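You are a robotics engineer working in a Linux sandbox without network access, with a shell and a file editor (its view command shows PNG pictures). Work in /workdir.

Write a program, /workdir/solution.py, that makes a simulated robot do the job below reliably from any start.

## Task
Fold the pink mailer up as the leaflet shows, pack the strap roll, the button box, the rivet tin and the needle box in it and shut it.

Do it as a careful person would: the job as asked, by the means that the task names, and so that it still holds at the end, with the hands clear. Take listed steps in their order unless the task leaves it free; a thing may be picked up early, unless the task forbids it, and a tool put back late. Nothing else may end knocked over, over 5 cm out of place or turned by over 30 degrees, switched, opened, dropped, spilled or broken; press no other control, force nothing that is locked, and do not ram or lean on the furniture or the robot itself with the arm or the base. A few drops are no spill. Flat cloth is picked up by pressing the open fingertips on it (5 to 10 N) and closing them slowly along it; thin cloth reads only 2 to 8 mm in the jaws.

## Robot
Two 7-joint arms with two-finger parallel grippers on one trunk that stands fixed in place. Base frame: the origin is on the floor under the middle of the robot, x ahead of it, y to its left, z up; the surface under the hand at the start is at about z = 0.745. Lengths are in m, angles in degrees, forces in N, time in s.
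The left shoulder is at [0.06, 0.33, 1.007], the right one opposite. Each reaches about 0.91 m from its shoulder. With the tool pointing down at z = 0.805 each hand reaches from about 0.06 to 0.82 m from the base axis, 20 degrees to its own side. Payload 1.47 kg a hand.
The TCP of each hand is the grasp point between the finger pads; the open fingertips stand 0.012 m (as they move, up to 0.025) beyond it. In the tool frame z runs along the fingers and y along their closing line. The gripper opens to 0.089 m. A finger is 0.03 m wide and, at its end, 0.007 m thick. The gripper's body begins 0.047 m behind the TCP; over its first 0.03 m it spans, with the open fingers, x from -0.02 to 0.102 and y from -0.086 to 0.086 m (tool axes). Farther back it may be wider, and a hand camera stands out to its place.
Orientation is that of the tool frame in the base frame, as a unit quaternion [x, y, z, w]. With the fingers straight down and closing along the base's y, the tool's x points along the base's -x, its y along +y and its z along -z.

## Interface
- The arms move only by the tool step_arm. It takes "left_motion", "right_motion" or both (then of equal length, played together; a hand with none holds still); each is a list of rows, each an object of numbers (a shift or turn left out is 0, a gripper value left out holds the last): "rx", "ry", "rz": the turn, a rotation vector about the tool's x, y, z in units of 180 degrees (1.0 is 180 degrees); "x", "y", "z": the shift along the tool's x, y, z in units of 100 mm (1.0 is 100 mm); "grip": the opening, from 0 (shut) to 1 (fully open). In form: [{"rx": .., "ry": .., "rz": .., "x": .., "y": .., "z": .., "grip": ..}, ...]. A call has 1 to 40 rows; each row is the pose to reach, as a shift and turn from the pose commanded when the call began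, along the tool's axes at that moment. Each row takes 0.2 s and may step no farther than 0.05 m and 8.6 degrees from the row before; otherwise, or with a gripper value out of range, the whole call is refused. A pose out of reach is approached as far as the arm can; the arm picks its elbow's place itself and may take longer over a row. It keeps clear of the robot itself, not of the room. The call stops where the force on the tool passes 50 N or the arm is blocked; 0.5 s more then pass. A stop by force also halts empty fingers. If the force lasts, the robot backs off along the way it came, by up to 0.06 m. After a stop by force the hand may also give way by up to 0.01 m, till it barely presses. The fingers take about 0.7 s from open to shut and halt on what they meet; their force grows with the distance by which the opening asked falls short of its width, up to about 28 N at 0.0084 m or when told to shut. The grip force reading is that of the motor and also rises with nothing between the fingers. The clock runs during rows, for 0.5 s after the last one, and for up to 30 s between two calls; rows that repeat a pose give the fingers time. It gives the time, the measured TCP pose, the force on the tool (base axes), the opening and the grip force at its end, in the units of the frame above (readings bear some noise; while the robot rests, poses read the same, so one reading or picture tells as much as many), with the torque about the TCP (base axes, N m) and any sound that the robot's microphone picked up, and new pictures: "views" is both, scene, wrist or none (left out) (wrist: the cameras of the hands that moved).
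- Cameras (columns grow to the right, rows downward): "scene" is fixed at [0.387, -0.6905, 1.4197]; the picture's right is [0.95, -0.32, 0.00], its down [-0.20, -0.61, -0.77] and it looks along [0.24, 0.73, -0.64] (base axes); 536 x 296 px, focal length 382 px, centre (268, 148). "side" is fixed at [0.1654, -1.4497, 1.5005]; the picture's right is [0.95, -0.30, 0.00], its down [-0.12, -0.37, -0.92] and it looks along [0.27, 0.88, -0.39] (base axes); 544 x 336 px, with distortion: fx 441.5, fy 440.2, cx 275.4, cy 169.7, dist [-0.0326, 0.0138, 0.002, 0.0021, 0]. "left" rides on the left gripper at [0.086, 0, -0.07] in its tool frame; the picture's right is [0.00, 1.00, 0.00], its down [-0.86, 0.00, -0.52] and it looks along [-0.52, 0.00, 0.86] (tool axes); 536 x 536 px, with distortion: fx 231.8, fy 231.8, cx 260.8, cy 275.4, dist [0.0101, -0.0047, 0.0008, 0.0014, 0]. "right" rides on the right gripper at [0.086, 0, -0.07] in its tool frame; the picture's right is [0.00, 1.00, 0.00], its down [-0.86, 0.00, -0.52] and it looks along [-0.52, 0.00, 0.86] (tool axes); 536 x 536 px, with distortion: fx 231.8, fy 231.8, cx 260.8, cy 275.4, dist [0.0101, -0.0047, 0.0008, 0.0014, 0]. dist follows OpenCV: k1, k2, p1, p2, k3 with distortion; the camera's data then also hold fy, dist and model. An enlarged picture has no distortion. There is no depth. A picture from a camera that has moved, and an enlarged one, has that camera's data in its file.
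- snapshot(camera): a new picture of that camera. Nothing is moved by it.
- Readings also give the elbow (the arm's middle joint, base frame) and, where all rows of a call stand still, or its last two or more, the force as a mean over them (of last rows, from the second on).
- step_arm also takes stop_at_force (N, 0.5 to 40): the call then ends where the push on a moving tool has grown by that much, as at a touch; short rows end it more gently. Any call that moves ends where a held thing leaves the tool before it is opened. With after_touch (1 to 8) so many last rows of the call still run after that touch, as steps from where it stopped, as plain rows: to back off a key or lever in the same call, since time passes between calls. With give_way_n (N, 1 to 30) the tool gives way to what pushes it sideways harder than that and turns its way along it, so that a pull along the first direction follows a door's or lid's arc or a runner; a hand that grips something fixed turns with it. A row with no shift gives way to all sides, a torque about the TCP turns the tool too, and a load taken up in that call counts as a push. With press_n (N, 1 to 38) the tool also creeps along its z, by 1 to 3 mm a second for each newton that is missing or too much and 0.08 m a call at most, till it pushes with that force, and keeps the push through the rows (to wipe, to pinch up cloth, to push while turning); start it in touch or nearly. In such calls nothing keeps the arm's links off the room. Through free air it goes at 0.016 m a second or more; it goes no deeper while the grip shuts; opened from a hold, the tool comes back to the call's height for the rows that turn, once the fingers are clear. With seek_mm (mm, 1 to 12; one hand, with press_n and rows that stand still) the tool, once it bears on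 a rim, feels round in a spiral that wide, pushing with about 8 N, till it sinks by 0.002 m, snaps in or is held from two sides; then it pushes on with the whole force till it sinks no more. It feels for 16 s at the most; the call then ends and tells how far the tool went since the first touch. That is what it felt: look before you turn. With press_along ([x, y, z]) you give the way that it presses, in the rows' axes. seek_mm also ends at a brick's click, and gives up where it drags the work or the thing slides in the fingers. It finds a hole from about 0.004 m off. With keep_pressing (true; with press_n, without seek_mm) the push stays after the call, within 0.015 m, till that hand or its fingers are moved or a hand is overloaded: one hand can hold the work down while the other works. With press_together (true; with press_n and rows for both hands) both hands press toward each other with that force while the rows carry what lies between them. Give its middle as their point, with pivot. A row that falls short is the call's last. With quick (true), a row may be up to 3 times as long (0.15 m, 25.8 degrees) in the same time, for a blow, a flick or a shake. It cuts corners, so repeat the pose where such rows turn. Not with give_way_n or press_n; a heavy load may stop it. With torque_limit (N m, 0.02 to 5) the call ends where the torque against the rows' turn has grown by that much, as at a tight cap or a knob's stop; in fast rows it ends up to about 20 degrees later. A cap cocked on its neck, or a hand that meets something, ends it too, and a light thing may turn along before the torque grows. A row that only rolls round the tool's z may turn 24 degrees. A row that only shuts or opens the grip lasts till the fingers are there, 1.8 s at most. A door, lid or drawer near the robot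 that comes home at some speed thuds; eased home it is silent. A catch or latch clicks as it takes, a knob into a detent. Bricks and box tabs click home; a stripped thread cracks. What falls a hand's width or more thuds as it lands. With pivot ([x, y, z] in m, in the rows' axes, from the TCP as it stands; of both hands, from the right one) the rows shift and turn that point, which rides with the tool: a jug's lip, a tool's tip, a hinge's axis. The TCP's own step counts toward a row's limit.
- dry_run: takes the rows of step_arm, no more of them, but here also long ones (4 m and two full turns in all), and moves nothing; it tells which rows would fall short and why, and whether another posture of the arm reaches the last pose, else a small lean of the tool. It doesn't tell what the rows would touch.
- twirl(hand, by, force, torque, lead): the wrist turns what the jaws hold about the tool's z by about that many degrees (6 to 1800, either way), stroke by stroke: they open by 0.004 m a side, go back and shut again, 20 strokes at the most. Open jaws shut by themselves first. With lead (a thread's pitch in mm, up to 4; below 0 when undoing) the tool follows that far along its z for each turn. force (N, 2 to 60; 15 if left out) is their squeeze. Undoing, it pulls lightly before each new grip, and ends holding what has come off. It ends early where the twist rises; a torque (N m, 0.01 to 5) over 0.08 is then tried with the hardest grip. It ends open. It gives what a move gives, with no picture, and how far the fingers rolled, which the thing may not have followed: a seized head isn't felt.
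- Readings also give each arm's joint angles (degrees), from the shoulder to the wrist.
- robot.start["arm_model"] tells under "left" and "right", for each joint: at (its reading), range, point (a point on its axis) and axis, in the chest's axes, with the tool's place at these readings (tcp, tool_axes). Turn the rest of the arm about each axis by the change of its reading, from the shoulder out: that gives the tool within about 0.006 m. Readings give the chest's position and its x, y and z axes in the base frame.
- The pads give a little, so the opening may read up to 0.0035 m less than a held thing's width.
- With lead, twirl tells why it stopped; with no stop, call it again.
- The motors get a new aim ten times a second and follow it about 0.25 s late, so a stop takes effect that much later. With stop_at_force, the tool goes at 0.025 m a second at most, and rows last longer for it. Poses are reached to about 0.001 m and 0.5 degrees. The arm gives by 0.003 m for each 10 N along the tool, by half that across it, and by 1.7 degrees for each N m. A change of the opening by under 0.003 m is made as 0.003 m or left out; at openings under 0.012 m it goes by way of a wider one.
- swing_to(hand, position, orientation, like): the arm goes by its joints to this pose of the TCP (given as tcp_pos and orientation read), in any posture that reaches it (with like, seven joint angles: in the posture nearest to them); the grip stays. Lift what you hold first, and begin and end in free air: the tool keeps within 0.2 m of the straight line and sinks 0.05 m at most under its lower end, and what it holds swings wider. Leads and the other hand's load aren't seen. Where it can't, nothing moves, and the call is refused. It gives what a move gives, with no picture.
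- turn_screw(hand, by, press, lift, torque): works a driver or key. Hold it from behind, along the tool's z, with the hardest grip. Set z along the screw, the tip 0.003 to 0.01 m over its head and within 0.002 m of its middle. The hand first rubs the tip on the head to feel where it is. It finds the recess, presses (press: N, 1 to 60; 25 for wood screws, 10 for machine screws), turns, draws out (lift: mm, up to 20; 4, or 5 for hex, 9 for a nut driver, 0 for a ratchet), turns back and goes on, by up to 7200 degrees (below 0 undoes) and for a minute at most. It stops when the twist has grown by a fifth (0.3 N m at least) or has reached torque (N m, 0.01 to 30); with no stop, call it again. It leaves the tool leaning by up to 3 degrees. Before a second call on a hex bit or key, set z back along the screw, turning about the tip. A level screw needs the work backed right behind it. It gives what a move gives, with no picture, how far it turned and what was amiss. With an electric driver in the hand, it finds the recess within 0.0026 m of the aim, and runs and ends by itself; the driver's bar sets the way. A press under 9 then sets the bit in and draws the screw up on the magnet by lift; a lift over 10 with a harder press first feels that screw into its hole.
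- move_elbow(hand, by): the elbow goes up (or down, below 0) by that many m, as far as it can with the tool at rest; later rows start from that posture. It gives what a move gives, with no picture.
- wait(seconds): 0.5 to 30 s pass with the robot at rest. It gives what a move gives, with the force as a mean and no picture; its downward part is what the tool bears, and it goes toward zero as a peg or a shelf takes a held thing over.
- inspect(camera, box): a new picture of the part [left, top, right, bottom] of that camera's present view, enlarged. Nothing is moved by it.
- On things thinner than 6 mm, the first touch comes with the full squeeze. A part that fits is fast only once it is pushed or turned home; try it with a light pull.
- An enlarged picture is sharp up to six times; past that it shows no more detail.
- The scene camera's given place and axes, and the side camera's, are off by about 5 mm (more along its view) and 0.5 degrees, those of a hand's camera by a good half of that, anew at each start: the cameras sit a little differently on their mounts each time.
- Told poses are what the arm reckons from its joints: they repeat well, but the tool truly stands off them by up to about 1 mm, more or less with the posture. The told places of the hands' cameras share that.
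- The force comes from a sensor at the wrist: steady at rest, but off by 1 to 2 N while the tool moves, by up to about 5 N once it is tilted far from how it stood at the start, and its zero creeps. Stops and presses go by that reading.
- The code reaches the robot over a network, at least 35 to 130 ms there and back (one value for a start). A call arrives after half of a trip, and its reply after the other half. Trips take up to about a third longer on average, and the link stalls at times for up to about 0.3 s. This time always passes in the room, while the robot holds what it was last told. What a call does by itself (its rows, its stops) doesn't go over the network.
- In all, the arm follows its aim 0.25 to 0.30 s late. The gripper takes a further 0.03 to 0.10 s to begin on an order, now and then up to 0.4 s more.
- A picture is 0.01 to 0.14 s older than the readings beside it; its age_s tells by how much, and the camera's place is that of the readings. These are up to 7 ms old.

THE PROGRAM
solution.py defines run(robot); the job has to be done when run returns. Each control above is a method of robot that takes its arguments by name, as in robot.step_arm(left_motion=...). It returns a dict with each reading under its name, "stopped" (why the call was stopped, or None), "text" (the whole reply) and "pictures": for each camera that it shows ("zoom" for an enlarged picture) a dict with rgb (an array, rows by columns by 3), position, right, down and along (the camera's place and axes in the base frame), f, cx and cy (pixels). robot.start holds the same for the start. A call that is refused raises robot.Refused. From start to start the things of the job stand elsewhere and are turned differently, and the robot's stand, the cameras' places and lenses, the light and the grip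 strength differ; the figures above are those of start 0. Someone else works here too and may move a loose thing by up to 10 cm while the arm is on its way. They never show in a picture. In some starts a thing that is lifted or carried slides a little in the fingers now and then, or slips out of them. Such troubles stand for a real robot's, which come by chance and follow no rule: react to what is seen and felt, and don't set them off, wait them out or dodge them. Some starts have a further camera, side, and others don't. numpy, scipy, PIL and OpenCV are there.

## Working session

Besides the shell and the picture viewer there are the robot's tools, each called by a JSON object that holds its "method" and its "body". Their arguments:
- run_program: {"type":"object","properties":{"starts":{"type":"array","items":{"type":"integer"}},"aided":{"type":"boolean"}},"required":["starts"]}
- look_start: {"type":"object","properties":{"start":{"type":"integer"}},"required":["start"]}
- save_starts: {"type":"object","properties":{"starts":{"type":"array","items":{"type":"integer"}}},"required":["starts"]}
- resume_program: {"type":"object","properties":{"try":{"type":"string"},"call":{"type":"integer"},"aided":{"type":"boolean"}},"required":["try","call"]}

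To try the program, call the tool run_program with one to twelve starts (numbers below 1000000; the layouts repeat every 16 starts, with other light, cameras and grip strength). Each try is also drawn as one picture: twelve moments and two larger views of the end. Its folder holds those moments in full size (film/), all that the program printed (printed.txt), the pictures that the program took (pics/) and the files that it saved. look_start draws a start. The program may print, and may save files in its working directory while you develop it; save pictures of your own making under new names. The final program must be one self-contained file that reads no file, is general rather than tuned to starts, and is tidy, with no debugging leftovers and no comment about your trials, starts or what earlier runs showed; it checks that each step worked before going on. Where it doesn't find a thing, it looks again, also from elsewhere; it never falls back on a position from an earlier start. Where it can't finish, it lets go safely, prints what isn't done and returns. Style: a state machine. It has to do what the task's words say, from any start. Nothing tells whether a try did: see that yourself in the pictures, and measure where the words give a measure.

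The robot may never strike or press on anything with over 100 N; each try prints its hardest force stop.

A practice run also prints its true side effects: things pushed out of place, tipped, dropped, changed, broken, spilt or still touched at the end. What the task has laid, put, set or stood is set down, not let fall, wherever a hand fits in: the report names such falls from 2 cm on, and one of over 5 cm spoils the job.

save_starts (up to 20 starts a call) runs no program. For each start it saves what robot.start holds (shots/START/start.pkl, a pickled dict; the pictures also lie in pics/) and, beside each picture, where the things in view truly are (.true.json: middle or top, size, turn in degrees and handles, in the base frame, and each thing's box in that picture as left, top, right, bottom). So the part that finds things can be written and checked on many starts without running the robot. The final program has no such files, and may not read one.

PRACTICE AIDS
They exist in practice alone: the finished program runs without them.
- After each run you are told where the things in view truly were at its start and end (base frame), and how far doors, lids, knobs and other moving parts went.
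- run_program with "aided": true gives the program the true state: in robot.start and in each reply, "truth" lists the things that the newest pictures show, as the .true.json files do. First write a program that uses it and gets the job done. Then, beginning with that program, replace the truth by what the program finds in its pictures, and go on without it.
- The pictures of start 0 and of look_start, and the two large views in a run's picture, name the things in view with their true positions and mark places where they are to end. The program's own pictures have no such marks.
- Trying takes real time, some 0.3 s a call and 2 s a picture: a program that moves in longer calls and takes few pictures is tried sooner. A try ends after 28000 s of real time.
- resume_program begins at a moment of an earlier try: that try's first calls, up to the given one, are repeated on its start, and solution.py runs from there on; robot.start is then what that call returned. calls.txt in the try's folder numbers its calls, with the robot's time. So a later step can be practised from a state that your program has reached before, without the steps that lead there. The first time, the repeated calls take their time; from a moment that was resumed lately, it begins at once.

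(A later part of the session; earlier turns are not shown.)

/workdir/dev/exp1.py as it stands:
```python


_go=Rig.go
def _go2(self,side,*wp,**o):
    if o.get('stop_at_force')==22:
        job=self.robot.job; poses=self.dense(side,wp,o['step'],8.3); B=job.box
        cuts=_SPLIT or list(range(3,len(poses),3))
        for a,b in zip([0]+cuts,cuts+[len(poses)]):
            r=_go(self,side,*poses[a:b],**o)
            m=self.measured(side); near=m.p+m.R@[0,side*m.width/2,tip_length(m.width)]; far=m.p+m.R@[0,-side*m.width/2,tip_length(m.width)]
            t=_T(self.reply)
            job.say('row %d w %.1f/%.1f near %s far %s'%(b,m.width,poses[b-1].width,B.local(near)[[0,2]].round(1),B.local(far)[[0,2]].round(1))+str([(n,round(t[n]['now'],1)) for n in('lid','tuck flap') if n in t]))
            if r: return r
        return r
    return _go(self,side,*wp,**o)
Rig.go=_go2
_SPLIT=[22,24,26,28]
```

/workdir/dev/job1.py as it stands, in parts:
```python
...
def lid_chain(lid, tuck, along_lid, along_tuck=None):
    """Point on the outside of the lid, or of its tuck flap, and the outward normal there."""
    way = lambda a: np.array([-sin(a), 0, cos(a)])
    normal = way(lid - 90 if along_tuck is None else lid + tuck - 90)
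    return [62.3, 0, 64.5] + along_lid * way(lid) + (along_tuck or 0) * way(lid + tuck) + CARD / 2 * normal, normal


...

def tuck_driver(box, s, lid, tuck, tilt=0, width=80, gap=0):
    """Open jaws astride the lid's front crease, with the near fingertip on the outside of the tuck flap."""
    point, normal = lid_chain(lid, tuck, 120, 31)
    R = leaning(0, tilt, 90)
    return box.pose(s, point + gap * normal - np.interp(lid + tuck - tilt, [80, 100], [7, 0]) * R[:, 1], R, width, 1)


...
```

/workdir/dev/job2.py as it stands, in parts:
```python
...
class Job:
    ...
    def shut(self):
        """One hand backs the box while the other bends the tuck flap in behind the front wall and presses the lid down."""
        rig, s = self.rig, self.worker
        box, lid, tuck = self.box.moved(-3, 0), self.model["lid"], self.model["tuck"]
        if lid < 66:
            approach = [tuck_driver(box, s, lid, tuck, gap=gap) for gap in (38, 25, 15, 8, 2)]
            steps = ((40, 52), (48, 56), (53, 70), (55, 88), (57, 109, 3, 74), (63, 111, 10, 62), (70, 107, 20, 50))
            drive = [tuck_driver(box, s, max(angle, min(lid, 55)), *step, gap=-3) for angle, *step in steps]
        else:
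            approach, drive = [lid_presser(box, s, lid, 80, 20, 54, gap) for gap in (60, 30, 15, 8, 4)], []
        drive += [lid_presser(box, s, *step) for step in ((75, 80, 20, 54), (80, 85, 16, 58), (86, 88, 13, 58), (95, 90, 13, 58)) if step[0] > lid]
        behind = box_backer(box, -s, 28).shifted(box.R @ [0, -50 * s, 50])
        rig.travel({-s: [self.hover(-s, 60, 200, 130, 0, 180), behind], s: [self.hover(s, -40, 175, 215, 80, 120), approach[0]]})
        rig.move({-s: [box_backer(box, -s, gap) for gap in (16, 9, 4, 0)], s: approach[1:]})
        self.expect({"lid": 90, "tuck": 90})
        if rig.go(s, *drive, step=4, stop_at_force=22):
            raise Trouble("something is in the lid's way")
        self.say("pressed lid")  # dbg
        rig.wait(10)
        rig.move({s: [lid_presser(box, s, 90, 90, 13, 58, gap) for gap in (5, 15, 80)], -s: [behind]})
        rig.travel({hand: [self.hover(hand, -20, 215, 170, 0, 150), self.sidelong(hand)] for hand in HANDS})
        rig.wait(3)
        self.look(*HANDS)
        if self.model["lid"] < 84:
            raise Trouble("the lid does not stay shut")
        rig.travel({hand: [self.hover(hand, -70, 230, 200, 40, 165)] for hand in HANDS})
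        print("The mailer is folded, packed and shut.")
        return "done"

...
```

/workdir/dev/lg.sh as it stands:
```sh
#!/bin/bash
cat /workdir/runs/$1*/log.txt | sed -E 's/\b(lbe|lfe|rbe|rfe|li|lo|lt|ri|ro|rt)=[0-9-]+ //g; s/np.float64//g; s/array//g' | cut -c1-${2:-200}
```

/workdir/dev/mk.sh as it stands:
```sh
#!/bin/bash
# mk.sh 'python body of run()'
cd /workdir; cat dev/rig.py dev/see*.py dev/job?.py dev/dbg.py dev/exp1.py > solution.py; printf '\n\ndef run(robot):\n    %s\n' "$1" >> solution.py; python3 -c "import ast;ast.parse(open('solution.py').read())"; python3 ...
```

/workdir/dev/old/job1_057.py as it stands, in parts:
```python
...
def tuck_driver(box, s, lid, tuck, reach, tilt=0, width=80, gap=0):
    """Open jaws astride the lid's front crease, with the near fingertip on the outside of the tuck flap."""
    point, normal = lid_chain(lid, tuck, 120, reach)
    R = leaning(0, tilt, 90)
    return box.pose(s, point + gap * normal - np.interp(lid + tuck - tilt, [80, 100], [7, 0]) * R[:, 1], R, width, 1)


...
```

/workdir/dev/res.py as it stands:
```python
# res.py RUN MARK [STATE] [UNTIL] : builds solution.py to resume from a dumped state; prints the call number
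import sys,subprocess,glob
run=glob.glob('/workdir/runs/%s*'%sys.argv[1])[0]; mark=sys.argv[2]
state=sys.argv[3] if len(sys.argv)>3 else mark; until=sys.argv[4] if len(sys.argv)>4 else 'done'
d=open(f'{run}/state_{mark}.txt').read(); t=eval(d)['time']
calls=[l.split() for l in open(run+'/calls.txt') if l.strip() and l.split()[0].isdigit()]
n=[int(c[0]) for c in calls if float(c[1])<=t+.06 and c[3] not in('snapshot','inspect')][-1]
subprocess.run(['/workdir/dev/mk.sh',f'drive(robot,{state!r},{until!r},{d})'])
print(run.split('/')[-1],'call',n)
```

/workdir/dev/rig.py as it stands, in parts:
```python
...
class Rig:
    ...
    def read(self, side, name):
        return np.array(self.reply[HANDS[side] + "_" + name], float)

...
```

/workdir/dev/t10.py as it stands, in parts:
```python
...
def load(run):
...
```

```bash
cd /workdir; sed -i 's/^_SPLIT=.*/_SPLIT=[27,33]/' dev/exp1.py; python3 dev/res.py 077_start218 shut shut recover
```

```text
077_start218 call 284
```

{"method": "resume_program", "body": {"try": "077_start218", "call": 284, "aided": true}}

```text
start 218: the program ran to its end; ended at 557 s after 12 calls; force stops 0; side effects: none; picture: runs/080_start218/film.png
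truly, at the start (base frame, m): pink mailer middle [0.395, 0.012, 0.746], turned -97.0 degrees; strap roll middle [0.51, 0.338, 0.76], turned -92.0 degrees; pink mailer inside top [0.399, 0.011, 0.748], turned -97.0 degrees; button box middle [0.421, 0.345, 0.759], turned -97.0 degrees; rivet tin middle [0.495, -0.32, 0.759], turned -92.0 degrees; needle box middle [0.406, -0.312, 0.758], turned -97.0 degrees; pink mailer right inner wall middle [0.37, -0.186, 0.746], turned to 0.0 degrees (shut 90.0, open 0.0); pink mailer right wall top middle [0.374, -0.152, 0.746], turned to 0.0 degrees (shut 90.0, open 0.0); pink mailer right back ear middle [0.47, -0.121, 0.746], turned to 0.0 degrees (shut 90.0, open 0.0); pink mailer right outer wall middle [0.378, -0.117, 0.746], turned to 0.0 degrees (shut 90.0, open 0.0); notions tray middle [0.45, -0.316, 0.75], turned -95.0 degrees; pink mailer right lid wing middle [0.565, -0.121, 0.746], turned to 0.0 degrees (shut 90.0, open 0.0); pink mailer right front ear middle [0.288, -0.098, 0.746], turned to -0.0 degrees (shut 90.0, open 0.0); pink mailer left outer wall middle [0.412, 0.141, 0.746], turned to 0.0 degrees (shut 90.0, open 0.0); pink mailer left front ear middle [0.32, 0.145, 0.746], turned to -0.0 degrees (shut 90.0, open 0.0); pink mailer left wall top middle [0.416, 0.175, 0.746], turned to 0.0 degrees (shut 90.0, open 0.0)
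truly, at the end (base frame, m): pink mailer middle [0.446, 0.004, 0.746], turned -83.0 degrees; strap roll middle [0.472, 0.044, 0.758], turned -127.0 degrees; pink mailer inside top [0.45, 0.005, 0.748], turned -83.0 degrees; button box middle [0.415, 0.038, 0.757], turned 96.0 degrees; pink mailer right wall top middle [0.458, -0.09, 0.809], turned to 91.7 degrees (shut 90.0, open 0.0); pink mailer left wall top middle [0.434, 0.098, 0.809], turned to 92.9 degrees (shut 90.0, open 0.0); notions tray middle [0.451, -0.316, 0.75], turned -95.0 degrees; pink mailer right outer wall middle [0.458, -0.094, 0.778], turned to 89.6 degrees (shut 90.0, open 0.0); pink mailer left outer wall middle [0.433, 0.102, 0.778], turned to 89.6 degrees (shut 90.0, open 0.0); pink mailer right lid wing middle [0.457, -0.08, 0.784], turned to 96.2 degrees (shut 90.0, open 0.0); pink mailer right inner wall middle [0.458, -0.087, 0.778], turned to 87.6 degrees (shut 90.0, open 0.0); pink mailer left lid wing middle [0.435, 0.088, 0.784], turned to 96.3 degrees (shut 90.0, open 0.0); pink mailer left inner wall middle [0.434, 0.095, 0.778], turned to 86.4 degrees (shut 90.0, open 0.0); trim tray middle [0.465, 0.341, 0.75], turned -95.0 degrees; pink mailer lid middle [0.446, 0.004, 0.807], turned to 91.0 degrees (shut 90.0, open 0.0); pink mailer front wall middle [0.384, -0.004, 0.778], turned to 89.2 degrees (shut 90.0, open 0.0)
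truly, parts that move: pink mailer right inner wall turns from 90 (shut) to 0 (open) degrees: 0 at the start, 0 to 87.6 on the way, 87.6 at the end; pink mailer right wall top turns from 90 (shut) to 0 (open) degrees: 0 at the start, 0 to 91.8 on the way, 91.7 at the end; pink mailer right back ear turns from 90 (shut) to 0 (open) degrees: 0 at the start, 0 to 0 on the way, 0 at the end; pink mailer right outer wall turns from 90 (shut) to 0 (open) degrees: 0 at the start, 0 to 89.6 on the way, 89.6 at the end; pink mailer right lid wing turns from 90 (shut) to 0 (open) degrees: 0 at the start, 0 to 96.3 on the way, 96.2 at the end; pink mailer right front ear turns from 90 (shut) to 0 (open) degrees: -0 at the start, -0 to -0 on the way, -0 at the end; pink mailer left outer wall turns from 90 (shut) to 0 (open) degrees: 0 at the start, 0 to 89.6 on the way, 89.6 at the end; pink mailer left front ear turns from 90 (shut) to 0 (open) degrees: -0 at the start, -0 to -0 on the way, -0 at the end
The mailer is folded, packed and shut.
```

```bash
cd /workdir; bash dev/lg.sh 080_start218 220
```

```text
== shut 519.3
531 row 27 w 66.7/65.0 near [-53.1  91.3] far [13.  99.9][('lid', 67.0), ('tuck flap', 109.9)] | b=90 f=90 lw=96 l=67 rw=96 t=110 | 455 6 746 y7 t0 | L 6.5 -0.6 -0.7 R -6.2 -0.6 3.6 
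532 row 33 w 51.2/50.0 near [-56.4  73.9] far [-8.2 90.9][('lid', 75.6), ('tuck flap', 106.7)] | b=90 f=90 lw=96 l=76 rw=96 t=107 | 455 6 746 y7 t0 | L 6.4 -0.4 -0.4 R -5.2 -0.4 2.1 
536 row 46 w 59.1/58.0 near [-86.  49.] far [-28.6  63. ][('lid', 91.0), ('tuck flap', 88.6)] | b=91 f=89 lw=96 l=91 rw=96 t=89 | 446 4 746 y7 t0 | L 0.1 -1.0 -0.8 R 0.2 -0.6 7.8 
536 pressed lid | b=91 f=89 lw=96 l=91 rw=96 t=89 | 446 4 746 y7 t0 | L 0.1 -1.0 -0.8 R 0.2 -0.6 7.8 
554 SEEN 447.5 4.6 y8.0 l=99 t=90 mis 0.03 | b=91 lw=96 l=91 rw=96 t=89 | 446 4 746 y7 t0 | L 0.2 -1.4 -1.2 R 0.0 0.4 0.0 
```

```bash
cd /workdir; sed -i 's/^_SPLIT=.*/_SPLIT=[40]/' dev/exp1.py; python3 dev/res.py 077_start218 shut shut recover
```

```text
077_start218 call 284
```

{"method": "resume_program", "body": {"try": "077_start218", "call": 284, "aided": true}}

```text
start 218: the program ran to its end; ended at 555 s after 11 calls; force stops 0; side effects: none; picture: runs/081_start218/film.png
truly, at the start (base frame, m): pink mailer middle [0.395, 0.012, 0.746], turned -97.0 degrees; strap roll middle [0.51, 0.338, 0.76], turned -92.0 degrees; pink mailer inside top [0.399, 0.011, 0.748], turned -97.0 degrees; button box middle [0.421, 0.345, 0.759], turned -97.0 degrees; rivet tin middle [0.495, -0.32, 0.759], turned -92.0 degrees; needle box middle [0.406, -0.312, 0.758], turned -97.0 degrees; pink mailer right inner wall middle [0.37, -0.186, 0.746], turned to 0.0 degrees (shut 90.0, open 0.0); pink mailer right wall top middle [0.374, -0.152, 0.746], turned to 0.0 degrees (shut 90.0, open 0.0); pink mailer right back ear middle [0.47, -0.121, 0.746], turned to 0.0 degrees (shut 90.0, open 0.0); pink mailer right outer wall middle [0.378, -0.117, 0.746], turned to 0.0 degrees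 (shut 90.0, open 0.0); notions tray middle [0.45, -0.316, 0.75], turned -95.0 degrees; pink mailer right lid wing middle [0.565, -0.121, 0.746], turned to 0.0 degrees (shut 90.0, open 0.0); pink mailer right front ear middle [0.288, -0.098, 0.746], turned to -0.0 degrees (shut 90.0, open 0.0); pink mailer left outer wall middle [0.412, 0.141, 0.746], turned to 0.0 degrees (shut 90.0, open 0.0); pink mailer left front ear middle [0.32, 0.145, 0.746], turned to -0.0 degrees (shut 90.0, open 0.0); pink mailer left wall top middle [0.416, 0.175, 0.746], turned to 0.0 degrees (shut 90.0, open 0.0)
truly, at the end (base frame, m): pink mailer middle [0.446, 0.004, 0.746], turned -83.0 degrees; strap roll middle [0.472, 0.045, 0.758], turned -127.0 degrees; pink mailer inside top [0.45, 0.005, 0.748], turned -83.0 degrees; button box middle [0.416, 0.039, 0.757], turned 96.0 degrees; pink mailer right wall top middle [0.458, -0.09, 0.809], turned to 91.8 degrees (shut 90.0, open 0.0); pink mailer left wall top middle [0.435, 0.099, 0.809], turned to 92.9 degrees (shut 90.0, open 0.0); notions tray middle [0.451, -0.316, 0.75], turned -95.0 degrees; pink mailer right outer wall middle [0.458, -0.093, 0.778], turned to 89.6 degrees (shut 90.0, open 0.0); pink mailer left outer wall middle [0.434, 0.102, 0.778], turned to 89.6 degrees (shut 90.0, open 0.0); pink mailer right lid wing middle [0.457, -0.079, 0.784], turned to 96.2 degrees (shut 90.0, open 0.0); pink mailer right inner wall middle [0.457, -0.086, 0.778], turned to 87.6 degrees (shut 90.0, open 0.0); pink mailer left lid wing middle [0.436, 0.088, 0.784], turned to 96.3 degrees (shut 90.0, open 0.0); pink mailer left inner wall middle [0.435, 0.095, 0.778], turned to 86.4 degrees (shut 90.0, open 0.0); trim tray middle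 [0.465, 0.341, 0.75], turned -95.0 degrees; pink mailer lid middle [0.447, 0.004, 0.807], turned to 91.0 degrees (shut 90.0, open 0.0); pink mailer front wall middle [0.385, -0.003, 0.778], turned to 89.2 degrees (shut 90.0, open 0.0)
truly, parts that move: pink mailer right inner wall turns from 90 (shut) to 0 (open) degrees: 0 at the start, 0 to 87.6 on the way, 87.6 at the end; pink mailer right wall top turns from 90 (shut) to 0 (open) degrees: 0 at the start, 0 to 91.8 on the way, 91.8 at the end; pink mailer right back ear turns from 90 (shut) to 0 (open) degrees: 0 at the start, 0 to 0 on the way, 0 at the end; pink mailer right outer wall turns from 90 (shut) to 0 (open) degrees: 0 at the start, 0 to 89.6 on the way, 89.6 at the end; pink mailer right lid wing turns from 90 (shut) to 0 (open) degrees: 0 at the start, 0 to 96.3 on the way, 96.2 at the end; pink mailer right front ear turns from 90 (shut) to 0 (open) degrees: -0 at the start, -0 to -0 on the way, -0 at the end; pink mailer left outer wall turns from 90 (shut) to 0 (open) degrees: 0 at the start, 0 to 89.6 on the way, 89.6 at the end; pink mailer left front ear turns from 90 (shut) to 0 (open) degrees: -0 at the start, -0 to -0 on the way, -0 at the end
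The mailer is folded, packed and shut.
```

```bash
cd /workdir; bash dev/lg.sh 081_start218 220
```

```text
== shut 519.3
532 row 40 w 58.1/58.0 near [-79.3  66.1] far [-23.6  82.4][('lid', 76.6), ('tuck flap', 100.0)] | b=91 f=89 lw=96 l=77 rw=96 t=100 | 449 5 746 y7 t0 | L -0.1 -1.1 -0.9 R 1.4 -0.1 2.6 
533 row 46 w 58.7/58.0 near [-84.7  49. ] far [-27.7  62.8][('lid', 91.1), ('tuck flap', 88.5)] | b=91 f=89 lw=96 l=91 rw=96 t=88 | 447 4 746 y7 t0 | L 0.1 -1.1 -1.0 R 0.6 -2.3 9.2 
533 pressed lid | b=91 f=89 lw=96 l=91 rw=96 t=88 | 447 4 746 y7 t0 | L 0.1 -1.1 -1.0 R 0.6 -2.3 9.2 
552 SEEN 447.9 4.9 y7.3 l=97 t=90 mis 0.03 | b=91 lw=96 l=91 rw=96 t=89 | 446 4 746 y7 t0 | L 0.1 -1.2 -1.1 R -0.1 0.5 -0.1 
```

```bash
cd /workdir; sed -i 's/^_SPLIT=.*/_SPLIT=[]/' dev/exp1.py; python3 dev/res.py 077_start218 shut2 shut recover; python3 - <<'E'
import pickle,numpy as np
f=open('/workdir/runs/077_start218/spy.pkl','rb'); L=[]
while True:
    try: L.append(pickle.load(f))
    except EOFError: break
for e in L:
    if e['t']>519 and 'shut' in e['where'] and e['name']=='step_arm':
        print(round(e['t'],1),{k:(len(v) if isinstance(v,list) else v) for k,v in e['k'].items()},e['stopped'] and e['stopped'][:60],np.round(e['f'],1).tolist())
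E
```

```text
077_start218 call 309
524.2 {'left_motion': 8, 'right_motion': 8, 'quick': True} None [[0.1, -1.2, -0.8], [0.4, 0.7, -0.4]]
526.6 {'left_motion': 5, 'right_motion': 5} None [[0.0, -1.1, -0.9], [0.6, 0.1, 0.4]]
535.7 {'right_motion': 40, 'stop_at_force': 22} None [[1.2, -1.1, 0.0], [-0.7, 0.8, 1.2]]
538.0 {'right_motion': 6, 'stop_at_force': 22} None [[0.1, -1.3, -0.8], [0.4, -4.4, 14.4]]
549.5 {'right_motion': 4, 'left_motion': 4} stopped in row 3 (right hand): the held thing left the tool; [[0.0, -1.5, -0.8], [-0.1, 0.4, 0.7]]
550.5 {'right_motion': 2, 'left_motion': 2} None [[0.0, -1.5, -0.8], [0.6, -0.1, -0.1]]
553.2 {'left_motion': 7, 'right_motion': 7, 'quick': True} None [[0.3, -1.3, -0.9], [0.2, 0.3, -0.3]]
577.9 {'left_motion': 8, 'right_motion': 8, 'quick': True} None [[0.1, -1.4, -1.0], [0.7, 0.6, -0.4]]
579.4 {'left_motion': 5, 'right_motion': 5} None [[0.4, -1.2, -0.7], [0.5, 0.8, -0.1]]
586.4 {'right_motion': 32, 'stop_at_force': 22} None [[0.2, -1.1, -0.7], [1.1, -3.8, 16.1]]
597.9 {'right_motion': 4, 'left_motion': 4} stopped in row 3 (right hand): the held thing left the tool; [[0.5, -1.4, -1.2], [0.0, 0.9, 0.4]]
598.9 {'right_motion': 2, 'left_motion': 2} None [[0.2, -1.5, -0.8], [0.6, 0.2, -0.1]]
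602.8 {'left_motion': 7, 'right_motion': 7, 'quick': True} None [[0.2, -1.3, -0.9], [0.1, 0.4, -0.1]]
627.4 {'left_motion': 8, 'right_motion': 8, 'quick': True} None [[0.2, -1.3, -0.6], [1.0, 0.5, 0.0]]
629.0 {'left_motion': 5, 'right_motion': 5} None [[0.9, -1.1, -0.4], [0.4, 0.3, 0.4]]
636.0 {'right_motion': 32, 'stop_at_force': 22} None [[0.2, -1.5, -0.7], [2.0, -3.9, 17.7]]
647.7 {'right_motion': 4, 'left_motion': 4} stopped in row 3 (right hand): the held thing left the tool; [[0.2, -1.5, -0.6], [-0.3, 1.2, 0.2]]
648.6 {'right_motion': 2, 'left_motion': 2} None [[0.4, -1.6, -0.8], [0.5, 1.0, -0.1]]
651.6 {'left_motion': 7, 'right_motion': 7, 'quick': True} None [[0.4, -1.3, -0.8], [0.3, 0.8, -0.3]]
674.5 {'left_motion': 8, 'right_motion': 8, 'quick': True} None [[0.3, -1.2, -0.7], [1.0, 0.3, -0.5]]
676.0 {'left_motion': 5, 'right_motion': 5} None [[0.8, -1.1, -0.5], [0.6, 0.9, 0.1]]
683.5 {'right_motion': 32, 'stop_at_force': 22} None [[0.5, -1.3, -0.6], [1.0, -3.4, 16.5]]
695.1 {'right_motion': 4, 'left_motion': 4} stopped in row 3 (right hand): the held thing left the tool; [[0.2, -1.3, -0.5], [0.7, 0.0, 0.8]]
696.2 {'right_motion': 2, 'left_motion': 2} None [[0.2, -1.3, -0.8], [0.6, 0.7, 0.2]]
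700.9 {'left_motion': 7, 'right_motion': 7, 'quick': True} None [[0.5, -1.1, -0.7], [0.6, 0.5, 0.4]]
725.2 {'left_motion': 8, 'right_motion': 8, 'quick': True} None [[0.4, -1.4, -1.0], [1.2, 1.2, 0.3]]
726.8 {'left_motion': 5, 'right_motion': 5} None [[1.8, -1.1, -0.8], [0.7, 0.8, 0.3]]
733.8 {'right_motion': 32, 'stop_at_force': 22} None [[0.5, -1.0, -0.7], [1.5, -1.6, 8.2]]
745.7 {'right_motion': 4, 'left_motion': 4} None [[0.5, -1.3, -1.0], [0.1, 0.9, -0.5]]
748.5 {'left_motion': 7, 'right_motion': 7, 'quick': True} None [[0.5, -1.1, -1.3], [0.1, 0.7, -0.4]]
755.1 {'left_motion': 3, 'right_motion': 3, 'quick': True} None [[0.6, -0.2, 0.1], [0.6, 0.3, -0.1]]
```

```bash
cd /workdir; sed -i 's/^_SPLIT=.*/_SPLIT=[19]/' dev/exp1.py; python3 dev/res.py 077_start218 shut2 shut recover; python3 - <<'E'
import re
d=eval(open('/workdir/runs/077_start218/state_shut2.txt').read()); print({k:v for k,v in d['model'].items() if k in('x','y','yaw','lid','tuck')})
E
```

```text
077_start218 call 309
{'x': 446.4, 'y': 4.419, 'yaw': 7.765, 'lid': 58.802, 'tuck': 36.701}
```

{"method": "resume_program", "body": {"try": "077_start218", "call": 309, "aided": true}}

```text
start 218: the program ran to its end; ended at 608 s after 15 calls; force stops 0; side effects: none; picture: runs/082_start218/film.png
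truly, at the start (base frame, m): pink mailer middle [0.395, 0.012, 0.746], turned -97.0 degrees; strap roll middle [0.51, 0.338, 0.76], turned -92.0 degrees; pink mailer inside top [0.399, 0.011, 0.748], turned -97.0 degrees; button box middle [0.421, 0.345, 0.759], turned -97.0 degrees; rivet tin middle [0.495, -0.32, 0.759], turned -92.0 degrees; needle box middle [0.406, -0.312, 0.758], turned -97.0 degrees; pink mailer right inner wall middle [0.37, -0.186, 0.746], turned to 0.0 degrees (shut 90.0, open 0.0); pink mailer right wall top middle [0.374, -0.152, 0.746], turned to 0.0 degrees (shut 90.0, open 0.0); pink mailer right back ear middle [0.47, -0.121, 0.746], turned to 0.0 degrees (shut 90.0, open 0.0); pink mailer right outer wall middle [0.378, -0.117, 0.746], turned to 0.0 degrees (shut 90.0, open 0.0); notions tray middle [0.45, -0.316, 0.75], turned -95.0 degrees; pink mailer right lid wing middle [0.565, -0.121, 0.746], turned to 0.0 degrees (shut 90.0, open 0.0); pink mailer right front ear middle [0.288, -0.098, 0.746], turned to -0.0 degrees (shut 90.0, open 0.0); pink mailer left outer wall middle [0.412, 0.141, 0.746], turned to 0.0 degrees (shut 90.0, open 0.0); pink mailer left front ear middle [0.32, 0.145, 0.746], turned to -0.0 degrees (shut 90.0, open 0.0); pink mailer left wall top middle [0.416, 0.175, 0.746], turned to 0.0 degrees (shut 90.0, open 0.0)
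truly, at the end (base frame, m): pink mailer middle [0.437, 0.004, 0.746], turned -81.0 degrees; strap roll middle [0.463, 0.046, 0.758], turned -126.0 degrees; button box middle [0.405, 0.039, 0.757], turned 97.0 degrees; needle box middle [0.42, -0.037, 0.756], turned -81.0 degrees; pink mailer left lid wing middle [0.421, 0.087, 0.824], turned to 96.3 degrees (shut 90.0, open 0.0); pink mailer right lid wing middle [0.447, -0.08, 0.824], turned to 96.1 degrees (shut 90.0, open 0.0); pink mailer left wall top middle [0.423, 0.098, 0.809], turned to 92.6 degrees (shut 90.0, open 0.0); pink mailer right wall top middle [0.451, -0.09, 0.809], turned to 91.4 degrees (shut 90.0, open 0.0); pink mailer right outer wall middle [0.452, -0.093, 0.778], turned to 89.6 degrees (shut 90.0, open 0.0); pink mailer left outer wall middle [0.423, 0.101, 0.778], turned to 89.6 degrees (shut 90.0, open 0.0); pink mailer left inner wall middle [0.424, 0.094, 0.778], turned to 86.7 degrees (shut 90.0, open 0.0); notions tray middle [0.451, -0.316, 0.75], turned -95.0 degrees; pink mailer lid middle [0.448, 0.006, 0.843], turned to 54.6 degrees (shut 90.0, open 0.0); pink mailer tuck flap middle [0.372, -0.006, 0.87], turned to 48.0 degrees (shut 90.0, open 0.0); trim tray middle [0.465, 0.341, 0.75], turned -95.0 degrees; pink mailer back wall middle [0.497, 0.013, 0.778], turned to 91.2 degrees (shut 90.0, open 0.0)
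truly, parts that move: pink mailer right inner wall turns from 90 (shut) to 0 (open) degrees: 0 at the start, 0 to 87.9 on the way, 87.9 at the end; pink mailer right wall top turns from 90 (shut) to 0 (open) degrees: 0 at the start, 0 to 91.8 on the way, 91.4 at the end; pink mailer right back ear turns from 90 (shut) to 0 (open) degrees: 0 at the start, 0 to 0 on the way, 0 at the end; pink mailer right outer wall turns from 90 (shut) to 0 (open) degrees: 0 at the start, 0 to 89.6 on the way, 89.6 at the end; pink mailer right lid wing turns from 90 (shut) to 0 (open) degrees: 0 at the start, 0 to 96.3 on the way, 96.1 at the end; pink mailer right front ear turns from 90 (shut) to 0 (open) degrees: -0 at the start, -0 to -0 on the way, -0 at the end; pink mailer left outer wall turns from 90 (shut) to 0 (open) degrees: 0 at the start, 0 to 89.6 on the way, 89.6 at the end; pink mailer left front ear turns from 90 (shut) to 0 (open) degrees: -0 at the start, -0 to -0 on the way, -0 at the end
606 shut TROUBLE the lid does not stay shut
```

```bash
cd /workdir; bash dev/lg.sh 082_start218 220
```

```text
== shut 574.3
584 row 19 w 51.5/50.0 near [-59.4  74.6] far [-10.7  91.4][('lid', 76.6), ('tuck flap', 86.7)] | b=90 f=91 lw=96 l=77 rw=96 t=87 | 447 7 746 y9 t0 | L 9.0 0.4 -1.8 R -8.6 -1.3 3.0 
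587 row 32 w 60.1/58.0 near [-84.8  53.6] far [-26.5  68.2][('lid', 86.8), ('tuck flap', 44.1)] | b=91 f=91 lw=96 l=87 rw=96 t=44 | 440 4 746 y8 t0 | L 0.3 -1.3 -0.6 R 1.8 -4.3 16.0 
587 pressed lid | b=91 f=91 lw=96 l=87 rw=96 t=44 | 440 4 746 y8 t0 | L 0.3 -1.3 -0.6 R 1.8 -4.3 16.0 
606 SEEN 437.4 4.2 y8.7 l=59 t=38 mis 0.04 | b=91 f=91 lw=96 l=55 rw=96 t=48 | 437 4 746 y9 t0 | L 0.2 -1.2 -1.0 R 0.5 0.4 -0.1 stopped in row 3 (right hand): the held thing left the tool; the commanded pose is now the m
606 TROUBLE the lid does not stay shut | b=91 f=91 lw=96 l=55 rw=96 t=48 | 437 4 746 y9 t0 | L 0.2 -1.2 -1.0 R 0.5 0.4 -0.1 
```

```bash
cd /workdir; grep -n -i "wing\|tuck" dev/see.py
```

```text
12:    tuck = [(244.3, 81.5), (282, 81.5), (291, 78), (296, 72), (298.5, 63)]
17:              "tuck": ("lid", (244.3, 0), (1, 0), tuck + [(u, -v) for u, v in tuck[::-1]])}
19:    wing = [(125, 87), (127, 96), (133, 107), (155, 127), (177, 140), (217, 140), (235, 87)]
26:                                         ("inner", side + " top", 168, inner), ("wing", "lid", 87, wing)):
194:    """Adjusts the named values of the model till its drawing matches the pictures."""
```

```bash
cd /workdir; cp dev/job1.py dev/old/job1_b.py; cp dev/job2.py dev/old/job2_b.py; python3 - <<'E'
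import re
p='/workdir/dev/job1.py'; s=open(p).read()
s=s.replace('''def tuck_driver(box, s, lid, tuck, tilt=0, width=80, gap=0):''','''def tuck_driver(box, s, lid, tuck, reach=40, tilt=0, width=80, gap=0):''').replace("point, normal = lid_chain(lid, tuck, 120, 31)","point, normal = lid_chain(lid, tuck, 120, reach)")
open(p,'w').write(s)
p='/workdir/dev/job2.py'; s=open(p).read()
s=s.replace("steps = ((40, 52), (48, 56), (53, 70), (55, 88), (57, 109, 3, 74), (63, 111, 10, 62), (70, 107, 20, 50))","steps = ((40, 52), (46, 58), (50, 72), (52, 88, 39), (52, 104, 37), (53, 116, 35), (58, 116, 33, 5, 72), (63, 114, 31, 10, 62), (70, 107, 31, 20, 50))")
open(p,'w').write(s)
E
sed -i 's/^_SPLIT=.*/_SPLIT=[]/' dev/exp1.py; python3 dev/res.py 077_start218 shut2 shut recover
```

```text
077_start218 call 309
```

{"method": "resume_program", "body": {"try": "077_start218", "call": 309, "aided": true}}

```text
start 218: the program ran to its end; ended at 615 s after 23 calls; force stops 0; side effects: none; picture: runs/083_start218/film.png
truly, at the start (base frame, m): pink mailer middle [0.395, 0.012, 0.746], turned -97.0 degrees; strap roll middle [0.51, 0.338, 0.76], turned -92.0 degrees; pink mailer inside top [0.399, 0.011, 0.748], turned -97.0 degrees; button box middle [0.421, 0.345, 0.759], turned -97.0 degrees; rivet tin middle [0.495, -0.32, 0.759], turned -92.0 degrees; needle box middle [0.406, -0.312, 0.758], turned -97.0 degrees; pink mailer right inner wall middle [0.37, -0.186, 0.746], turned to 0.0 degrees (shut 90.0, open 0.0); pink mailer right wall top middle [0.374, -0.152, 0.746], turned to 0.0 degrees (shut 90.0, open 0.0); pink mailer right back ear middle [0.47, -0.121, 0.746], turned to 0.0 degrees (shut 90.0, open 0.0); pink mailer right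 outer wall middle [0.378, -0.117, 0.746], turned to 0.0 degrees (shut 90.0, open 0.0); notions tray middle [0.45, -0.316, 0.75], turned -95.0 degrees; pink mailer right lid wing middle [0.565, -0.121, 0.746], turned to 0.0 degrees (shut 90.0, open 0.0); pink mailer right front ear middle [0.288, -0.098, 0.746], turned to -0.0 degrees (shut 90.0, open 0.0); pink mailer left outer wall middle [0.412, 0.141, 0.746], turned to 0.0 degrees (shut 90.0, open 0.0); pink mailer left front ear middle [0.32, 0.145, 0.746], turned to -0.0 degrees (shut 90.0, open 0.0); pink mailer left wall top middle [0.416, 0.175, 0.746], turned to 0.0 degrees (shut 90.0, open 0.0)
truly, at the end (base frame, m): strap roll middle [0.461, 0.045, 0.758], turned -126.0 degrees; pink mailer inside top [0.439, 0.004, 0.748], turned -82.0 degrees; button box middle [0.404, 0.038, 0.757], turned 97.0 degrees; pink mailer right wall top middle [0.449, -0.091, 0.809], turned to 91.4 degrees (shut 90.0, open 0.0); pink mailer left wall top middle [0.422, 0.097, 0.809], turned to 92.6 degrees (shut 90.0, open 0.0); notions tray middle [0.451, -0.316, 0.75], turned -95.0 degrees; pink mailer right outer wall middle [0.45, -0.094, 0.778], turned to 89.6 degrees (shut 90.0, open 0.0); pink mailer left outer wall middle [0.421, 0.101, 0.778], turned to 89.6 degrees (shut 90.0, open 0.0); pink mailer right lid wing middle [0.449, -0.081, 0.784], turned to 95.6 degrees (shut 90.0, open 0.0); pink mailer right inner wall middle [0.449, -0.087, 0.778], turned to 87.9 degrees (shut 90.0, open 0.0); pink mailer left lid wing middle [0.424, 0.087, 0.784], turned to 95.5 degrees (shut 90.0, open 0.0); pink mailer left inner wall middle [0.422, 0.094, 0.778], turned to 86.7 degrees (shut 90.0, open 0.0); trim tray middle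 [0.465, 0.341, 0.75], turned -95.0 degrees; pink mailer lid middle [0.436, 0.003, 0.807], turned to 91.5 degrees (shut 90.0, open 0.0); pink mailer front wall middle [0.374, -0.006, 0.778], turned to 89.7 degrees (shut 90.0, open 0.0); pink mailer tuck flap middle [0.377, -0.005, 0.777], turned to 88.1 degrees (shut 90.0, open 0.0)
truly, parts that move: pink mailer right inner wall turns from 90 (shut) to 0 (open) degrees: 0 at the start, 0 to 87.9 on the way, 87.9 at the end; pink mailer right wall top turns from 90 (shut) to 0 (open) degrees: 0 at the start, 0 to 91.5 on the way, 91.4 at the end; pink mailer right back ear turns from 90 (shut) to 0 (open) degrees: 0 at the start, 0 to 0 on the way, 0 at the end; pink mailer right outer wall turns from 90 (shut) to 0 (open) degrees: 0 at the start, 0 to 89.6 on the way, 89.6 at the end; pink mailer right lid wing turns from 90 (shut) to 0 (open) degrees: 0 at the start, 0 to 96.2 on the way, 95.6 at the end; pink mailer right front ear turns from 90 (shut) to 0 (open) degrees: -0 at the start, -0 to -0 on the way, -0 at the end; pink mailer left outer wall turns from 90 (shut) to 0 (open) degrees: 0 at the start, 0 to 89.6 on the way, 89.6 at the end; pink mailer left front ear turns from 90 (shut) to 0 (open) degrees: -0 at the start, -0 to -0 on the way, -0 at the end
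The mailer is folded, packed and shut.
```

```bash
cd /workdir; bash dev/lg.sh 083_start218 220
```

```text
== shut 574.3
579 row 3 w 80.5/80.0 near [-77.3 119.6] far [  3.2 119. ][('lid', 56.6), ('tuck flap', 51.1)] | f=91 l=57 rw=96 t=51 |  | L 0.5 -1.3 -1.0 R -0.1 0.6 0.2 
581 row 6 w 80.9/80.0 near [-72.7 112.5] far [  8.1 112. ][('lid', 59.4), ('tuck flap', 58.0)] | f=91 l=59 rw=96 t=58 |  | L 1.1 -1.1 -0.6 R -1.2 0.6 1.2 
582 row 9 w 81.2/80.0 near [-67.2 104.7] far [ 14.  103.8][('lid', 61.0), ('tuck flap', 73.5)] | f=91 l=61 rw=96 t=74 |  | L 2.5 -1.0 -0.7 R -2.9 0.4 1.9 
583 row 12 w 81.5/80.0 near [-58.6 100.9] far [ 22.9 100. ][('lid', 62.0), ('tuck flap', 91.2)] | f=91 l=62 rw=96 t=91 |  | L 4.4 -1.5 -1.5 R -4.6 0.1 2.1 
584 row 15 w 81.5/80.0 near [-47.4  99.8] far [34.1 98.6][('lid', 62.5), ('tuck flap', 112.0)] | f=91 l=62 rw=96 t=112 |  | L 6.1 -1.2 -2.0 R -5.3 -0.8 2.4 
585 row 18 w 70.0/68.7 near [-49.8  93.7] far [ 19.8 101.2][('lid', 63.5), ('tuck flap', 116.2)] | f=91 l=64 rw=96 t=116 |  | L 4.3 -0.5 -0.7 R -4.0 0.4 2.1 
586 row 21 w 60.7/59.6 near [-52.7  85.8] far [ 6.8 97.7][('lid', 66.9), ('tuck flap', 113.3)] | f=91 l=67 rw=96 t=113 |  | L 4.6 -0.8 -1.0 R -4.2 -0.1 1.5 
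588 row 24 w 53.1/52.4 near [-55.3  77.1] far [-4.6 92.9][('lid', 71.2), ('tuck flap', 110.3)] | f=91 l=71 rw=96 t=110 |  | L 4.2 -0.3 -0.5 R -3.5 0.8 1.2 
589 row 27 w 50.5/52.0 near [-61.8  72.1] far [-14.2  89.2][('lid', 73.5), ('tuck flap', 101.5)] | f=91 l=74 rw=96 t=102 |  | L 2.6 -0.8 -0.6 R -1.3 0.3 0.4 
590 row 30 w 53.5/55.3 near [-71.6  67.9] far [-21.  85.][('lid', 75.1), ('tuck flap', 100.6)] | f=90 l=75 rw=96 t=101 |  | L 0.4 -1.5 -0.9 R 0.7 -0.2 1.8 
591 row 33 w 58.7/58.0 near [-84.   63.2] far [-27.2  78. ][('lid', 80.7), ('tuck flap', 97.5)] | f=90 l=81 rw=96 t=98 |  | L 0.2 -1.3 -0.8 R 1.7 0.6 2.0 
592 row 36 w 58.7/58.0 near [-86.7  53. ] far [-29.5  66.5][('lid', 89.0), ('tuck flap', 90.6)] | f=90 l=89 rw=96 t=91 |  | L 0.3 -1.4 -0.7 R 1.6 -0.1 2.3 
593 row 38 w 59.1/58.0 near [-88.   48.9] far [-30.5  62.6][('lid', 91.5), ('tuck flap', 88.1)] | f=90 l=92 rw=96 t=88 |  | L 0.3 -1.3 -0.8 R 0.7 -0.9 8.8 
593 pressed lid | f=90 l=92 rw=96 t=88 |  | L 0.3 -1.3 -0.8 R 0.7 -0.9 8.8 
612 SEEN 437.4 3.6 y8.3 l=93 t=90 mis 0.02 | b=91 lw=96 l=92 rw=96 t=88 |  | L 0.3 -1.1 -0.7 R 0.3 0.4 0.0 
```

```bash
cd /workdir; python3 - <<'E'
p='/workdir/dev/job2.py'; s=open(p).read()
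a=s.index("            steps = ((40, 52), (46, 58)"); b=s.index("        else:\n            approach, drive = [lid_presser")
s=s[:a]+'''            steps = [(max(angle, min(lid, 55)), bend) for angle, bend in ((40, 52), (46, 58), (50, 72))]
            steps += [(51, 88, 39), (50, 104, 37), (52, 116, 35), (58, 116, 33, 5, 72), (63, 114, 31, 10, 62), (70, 107, 31, 20, 50)]
            drive = [tuck_driver(box, s, *step, gap=-3) for step in steps]
'''+s[b:]
s=s.replace('''"""One hand backs the box while the other bends the tuck flap in behind the front wall and presses the lid down."""''','''"""One hand backs the box; the other bends the tuck flap in while its edge still clears the front wall, then presses the lid down."""''')
open(p,'w').write(s)
E
python3 dev/res.py 077_start218 shut2 shut recover
```

```text
077_start218 call 309
```

{"method": "resume_program", "body": {"try": "077_start218", "call": 309, "aided": true}}

```text
start 218: the program ran to its end; ended at 616 s after 23 calls; force stops 0; side effects: none; picture: runs/084_start218/film.png
truly, at the start (base frame, m): pink mailer middle [0.395, 0.012, 0.746], turned -97.0 degrees; strap roll middle [0.51, 0.338, 0.76], turned -92.0 degrees; pink mailer inside top [0.399, 0.011, 0.748], turned -97.0 degrees; button box middle [0.421, 0.345, 0.759], turned -97.0 degrees; rivet tin middle [0.495, -0.32, 0.759], turned -92.0 degrees; needle box middle [0.406, -0.312, 0.758], turned -97.0 degrees; pink mailer right inner wall middle [0.37, -0.186, 0.746], turned to 0.0 degrees (shut 90.0, open 0.0); pink mailer right wall top middle [0.374, -0.152, 0.746], turned to 0.0 degrees (shut 90.0, open 0.0); pink mailer right back ear middle [0.47, -0.121, 0.746], turned to 0.0 degrees (shut 90.0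, open 0.0); pink mailer right outer wall middle [0.378, -0.117, 0.746], turned to 0.0 degrees (shut 90.0, open 0.0); notions tray middle [0.45, -0.316, 0.75], turned -95.0 degrees; pink mailer right lid wing middle [0.565, -0.121, 0.746], turned to 0.0 degrees (shut 90.0, open 0.0); pink mailer right front ear middle [0.288, -0.098, 0.746], turned to -0.0 degrees (shut 90.0, open 0.0); pink mailer left outer wall middle [0.412, 0.141, 0.746], turned to 0.0 degrees (shut 90.0, open 0.0); pink mailer left front ear middle [0.32, 0.145, 0.746], turned to -0.0 degrees (shut 90.0, open 0.0); pink mailer left wall top middle [0.416, 0.175, 0.746], turned to 0.0 degrees (shut 90.0, open 0.0)
truly, at the end (base frame, m): strap roll middle [0.461, 0.045, 0.758], turned -126.0 degrees; pink mailer inside top [0.439, 0.004, 0.748], turned -82.0 degrees; button box middle [0.404, 0.039, 0.757], turned 96.0 degrees; pink mailer left wall top middle [0.422, 0.098, 0.809], turned to 92.6 degrees (shut 90.0, open 0.0); pink mailer right wall top middle [0.449, -0.091, 0.809], turned to 91.4 degrees (shut 90.0, open 0.0); notions tray middle [0.451, -0.316, 0.75], turned -95.0 degrees; pink mailer left outer wall middle [0.421, 0.101, 0.778], turned to 89.6 degrees (shut 90.0, open 0.0); pink mailer right outer wall middle [0.449, -0.094, 0.778], turned to 89.6 degrees (shut 90.0, open 0.0); pink mailer left lid wing middle [0.424, 0.087, 0.784], turned to 96.2 degrees (shut 90.0, open 0.0); pink mailer left inner wall middle [0.422, 0.094, 0.778], turned to 86.7 degrees (shut 90.0, open 0.0); pink mailer right lid wing middle [0.448, -0.08, 0.784], turned to 96.1 degrees (shut 90.0, open 0.0); pink mailer right inner wall middle [0.448, -0.087, 0.778], turned to 87.9 degrees (shut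 90.0, open 0.0); trim tray middle [0.465, 0.341, 0.75], turned -95.0 degrees; pink mailer lid middle [0.436, 0.004, 0.807], turned to 91.5 degrees (shut 90.0, open 0.0); pink mailer front wall middle [0.374, -0.005, 0.778], turned to 89.7 degrees (shut 90.0, open 0.0); pink mailer tuck flap middle [0.377, -0.005, 0.777], turned to 88.1 degrees (shut 90.0, open 0.0)
truly, parts that move: pink mailer right inner wall turns from 90 (shut) to 0 (open) degrees: 0 at the start, 0 to 87.9 on the way, 87.9 at the end; pink mailer right wall top turns from 90 (shut) to 0 (open) degrees: 0 at the start, 0 to 91.5 on the way, 91.4 at the end; pink mailer right back ear turns from 90 (shut) to 0 (open) degrees: 0 at the start, 0 to 0 on the way, 0 at the end; pink mailer right outer wall turns from 90 (shut) to 0 (open) degrees: 0 at the start, 0 to 89.6 on the way, 89.6 at the end; pink mailer right lid wing turns from 90 (shut) to 0 (open) degrees: 0 at the start, 0 to 96.2 on the way, 96.1 at the end; pink mailer right front ear turns from 90 (shut) to 0 (open) degrees: -0 at the start, -0 to -0 on the way, -0 at the end; pink mailer left outer wall turns from 90 (shut) to 0 (open) degrees: 0 at the start, 0 to 89.6 on the way, 89.6 at the end; pink mailer left front ear turns from 90 (shut) to 0 (open) degrees: -0 at the start, -0 to -0 on the way, -0 at the end
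The mailer is folded, packed and shut.
```

```bash
cd /workdir; bash dev/lg.sh 084_start218 220; python3 dev/res.py 077_start218 shut shut recover
```

```text
== shut 574.3
581 row 3 w 80.5/80.0 near [-77.6 119.4] far [  2.9 118.8][('lid', 56.2), ('tuck flap', 52.6)] | f=91 l=56 rw=96 t=53 |  | L 0.9 -1.2 -1.2 R -0.5 0.5 0.6 
582 row 6 w 80.9/80.0 near [-73.3 112.2] far [  7.6 111.5][('lid', 59.4), ('tuck flap', 57.8)] | f=91 l=59 rw=96 t=58 |  | L 1.1 -1.3 -0.6 R -0.5 0.2 0.9 
583 row 9 w 81.2/80.0 near [-65.2 111.1] far [ 16.  110.1][('lid', 59.5), ('tuck flap', 70.6)] | f=91 l=60 rw=96 t=71 |  | L 3.2 -1.4 -1.7 R -2.7 0.0 1.2 
584 row 12 w 81.5/80.0 near [-55.4 110.9] far [ 26.1 109.7][('lid', 59.0), ('tuck flap', 88.1)] | f=91 l=59 rw=96 t=88 |  | L 4.8 -1.5 -1.9 R -4.5 0.0 2.0 
586 row 15 w 81.5/80.0 near [-45.8 106.5] far [ 35.6 105.3][('lid', 60.5), ('tuck flap', 109.4)] | f=91 l=60 rw=96 t=109 |  | L 6.2 -1.2 -2.3 R -5.1 0.3 2.6 
587 row 18 w 73.3/72.0 near [-48.7  96.6] far [ 24.3 102.4][('lid', 63.7), ('tuck flap', 114.8)] | f=91 l=64 rw=96 t=115 |  | L 4.8 -0.5 -1.8 R -4.3 0.6 2.0 
588 row 21 w 62.7/62.0 near [-51.3  89.3] far [10.5 99.6][('lid', 65.5), ('tuck flap', 114.5)] | f=91 l=66 rw=96 t=114 |  | L 4.5 -0.7 -1.2 R -3.5 -0.6 1.5 
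589 row 24 w 55.4/54.8 near [-55.   80.7] far [-1.5 95.2][('lid', 69.7), ('tuck flap', 109.6)] | f=91 l=70 rw=96 t=110 |  | L 4.0 -0.6 -1.2 R -3.9 -0.8 1.4 
590 row 27 w 51.2/51.0 near [-59.9  73.8] far [-11.6  90.8][('lid', 73.0), ('tuck flap', 101.8)] | f=91 l=73 rw=96 t=102 |  | L 3.6 -0.5 -1.1 R -2.4 0.1 0.9 
591 row 30 w 54.1/54.0 near [-69.6  69. ] far [-18.8  87.4][('lid', 73.3), ('tuck flap', 101.4)] | f=90 l=73 rw=96 t=101 |  | L 0.0 -1.4 -0.7 R 0.9 0.4 0.2 
593 row 33 w 58.4/58.0 near [-81.4  66.2] far [-25.2  82.3][('lid', 77.4), ('tuck flap', 99.4)] | f=90 l=77 rw=96 t=99 |  | L 0.1 -1.5 -0.8 R 1.1 0.4 1.6 
594 row 36 w 58.4/58.0 near [-86.8  57. ] far [-29.9  70.1][('lid', 86.2), ('tuck flap', 93.2)] | f=90 l=86 rw=96 t=93 |  | L 0.2 -1.6 -0.8 R 0.6 0.3 1.8 
595 row 39 w 58.7/58.0 near [-87.5  49.1] far [-30.4  62.6][('lid', 91.5), ('tuck flap', 88.1)] | f=90 l=92 rw=96 t=88 |  | L 0.2 -1.4 -0.8 R 0.1 -0.8 7.0 
595 pressed lid | f=90 l=92 rw=96 t=88 |  | L 0.2 -1.4 -0.8 R 0.1 -0.8 7.0 
614 SEEN 437.0 3.7 y8.3 l=92 t=90 mis 0.02 | b=91 lw=96 l=92 rw=96 t=88 |  | L 0.0 -1.3 -0.9 R 0.3 0.1 -0.1 
077_start218 call 284
```

{"method": "resume_program", "body": {"try": "077_start218", "call": 284, "aided": true}}

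```text
start 218: the program ran to its end; ended at 566 s after 29 calls; force stops 0; side effects: none; picture: runs/085_start218/film.png
truly, at the start (base frame, m): pink mailer middle [0.395, 0.012, 0.746], turned -97.0 degrees; strap roll middle [0.51, 0.338, 0.76], turned -92.0 degrees; pink mailer inside top [0.399, 0.011, 0.748], turned -97.0 degrees; button box middle [0.421, 0.345, 0.759], turned -97.0 degrees; rivet tin middle [0.495, -0.32, 0.759], turned -92.0 degrees; needle box middle [0.406, -0.312, 0.758], turned -97.0 degrees; pink mailer right inner wall middle [0.37, -0.186, 0.746], turned to 0.0 degrees (shut 90.0, open 0.0); pink mailer right wall top middle [0.374, -0.152, 0.746], turned to 0.0 degrees (shut 90.0, open 0.0); pink mailer right back ear middle [0.47, -0.121, 0.746], turned to 0.0 degrees (shut 90.0, open 0.0); pink mailer right outer wall middle [0.378, -0.117, 0.746], turned to 0.0 degrees (shut 90.0, open 0.0); notions tray middle [0.45, -0.316, 0.75], turned -95.0 degrees; pink mailer right lid wing middle [0.565, -0.121, 0.746], turned to 0.0 degrees (shut 90.0, open 0.0); pink mailer right front ear middle [0.288, -0.098, 0.746], turned to -0.0 degrees (shut 90.0, open 0.0); pink mailer left outer wall middle [0.412, 0.141, 0.746], turned to 0.0 degrees (shut 90.0, open 0.0); pink mailer left front ear middle [0.32, 0.145, 0.746], turned to -0.0 degrees (shut 90.0, open 0.0); pink mailer left wall top middle [0.416, 0.175, 0.746], turned to 0.0 degrees (shut 90.0, open 0.0)
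truly, at the end (base frame, m): pink mailer middle [0.43, -0.015, 0.746], turned -78.0 degrees; strap roll middle [0.451, 0.031, 0.758], turned -120.0 degrees; button box middle [0.39, 0.02, 0.757], turned 101.0 degrees; needle box middle [0.409, -0.058, 0.756], turned -79.0 degrees; pink mailer right lid wing middle [0.449, -0.098, 0.829], turned to 95.4 degrees (shut 90.0, open 0.0); pink mailer right wall top middle [0.451, -0.108, 0.809], turned to 91.4 degrees (shut 90.0, open 0.0); pink mailer left lid wing middle [0.412, 0.068, 0.829], turned to 95.4 degrees (shut 90.0, open 0.0); pink mailer right outer wall middle [0.452, -0.111, 0.778], turned to 89.6 degrees (shut 90.0, open 0.0); pink mailer left wall top middle [0.41, 0.078, 0.809], turned to 92.6 degrees (shut 90.0, open 0.0); pink mailer left outer wall middle [0.409, 0.082, 0.778], turned to 89.6 degrees (shut 90.0, open 0.0); pink mailer tuck flap middle [0.377, -0.026, 0.869], turned to 72.8 degrees (shut 90.0, open 0.0); pink mailer lid middle [0.445, -0.011, 0.847], turned to 51.8 degrees (shut 90.0, open 0.0); pink mailer left inner wall middle [0.411, 0.075, 0.778], turned to 86.8 degrees (shut 90.0, open 0.0); notions tray middle [0.451, -0.316, 0.75], turned -95.0 degrees; trim tray middle [0.465, 0.341, 0.75], turned -95.0 degrees; pink mailer back wall middle [0.491, -0.001, 0.778], turned to 89.5 degrees (shut 90.0, open 0.0)
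truly, parts that move: pink mailer right inner wall turns from 90 (shut) to 0 (open) degrees: 0 at the start, 0 to 88 on the way, 88 at the end; pink mailer right wall top turns from 90 (shut) to 0 (open) degrees: 0 at the start, 0 to 91.8 on the way, 91.4 at the end; pink mailer right back ear turns from 90 (shut) to 0 (open) degrees: 0 at the start, 0 to 0 on the way, 0 at the end; pink mailer right outer wall turns from 90 (shut) to 0 (open) degrees: 0 at the start, 0 to 89.6 on the way, 89.6 at the end; pink mailer right lid wing turns from 90 (shut) to 0 (open) degrees: 0 at the start, 0 to 96.3 on the way, 95.4 at the end; pink mailer right front ear turns from 90 (shut) to 0 (open) degrees: -0 at the start, -0 to -0 on the way, -0 at the end; pink mailer left outer wall turns from 90 (shut) to 0 (open) degrees: 0 at the start, 0 to 89.6 on the way, 89.6 at the end; pink mailer left front ear turns from 90 (shut) to 0 (open) degrees: -0 at the start, -0 to -0 on the way, -0 at the end
564 shut TROUBLE the lid does not stay shut
```

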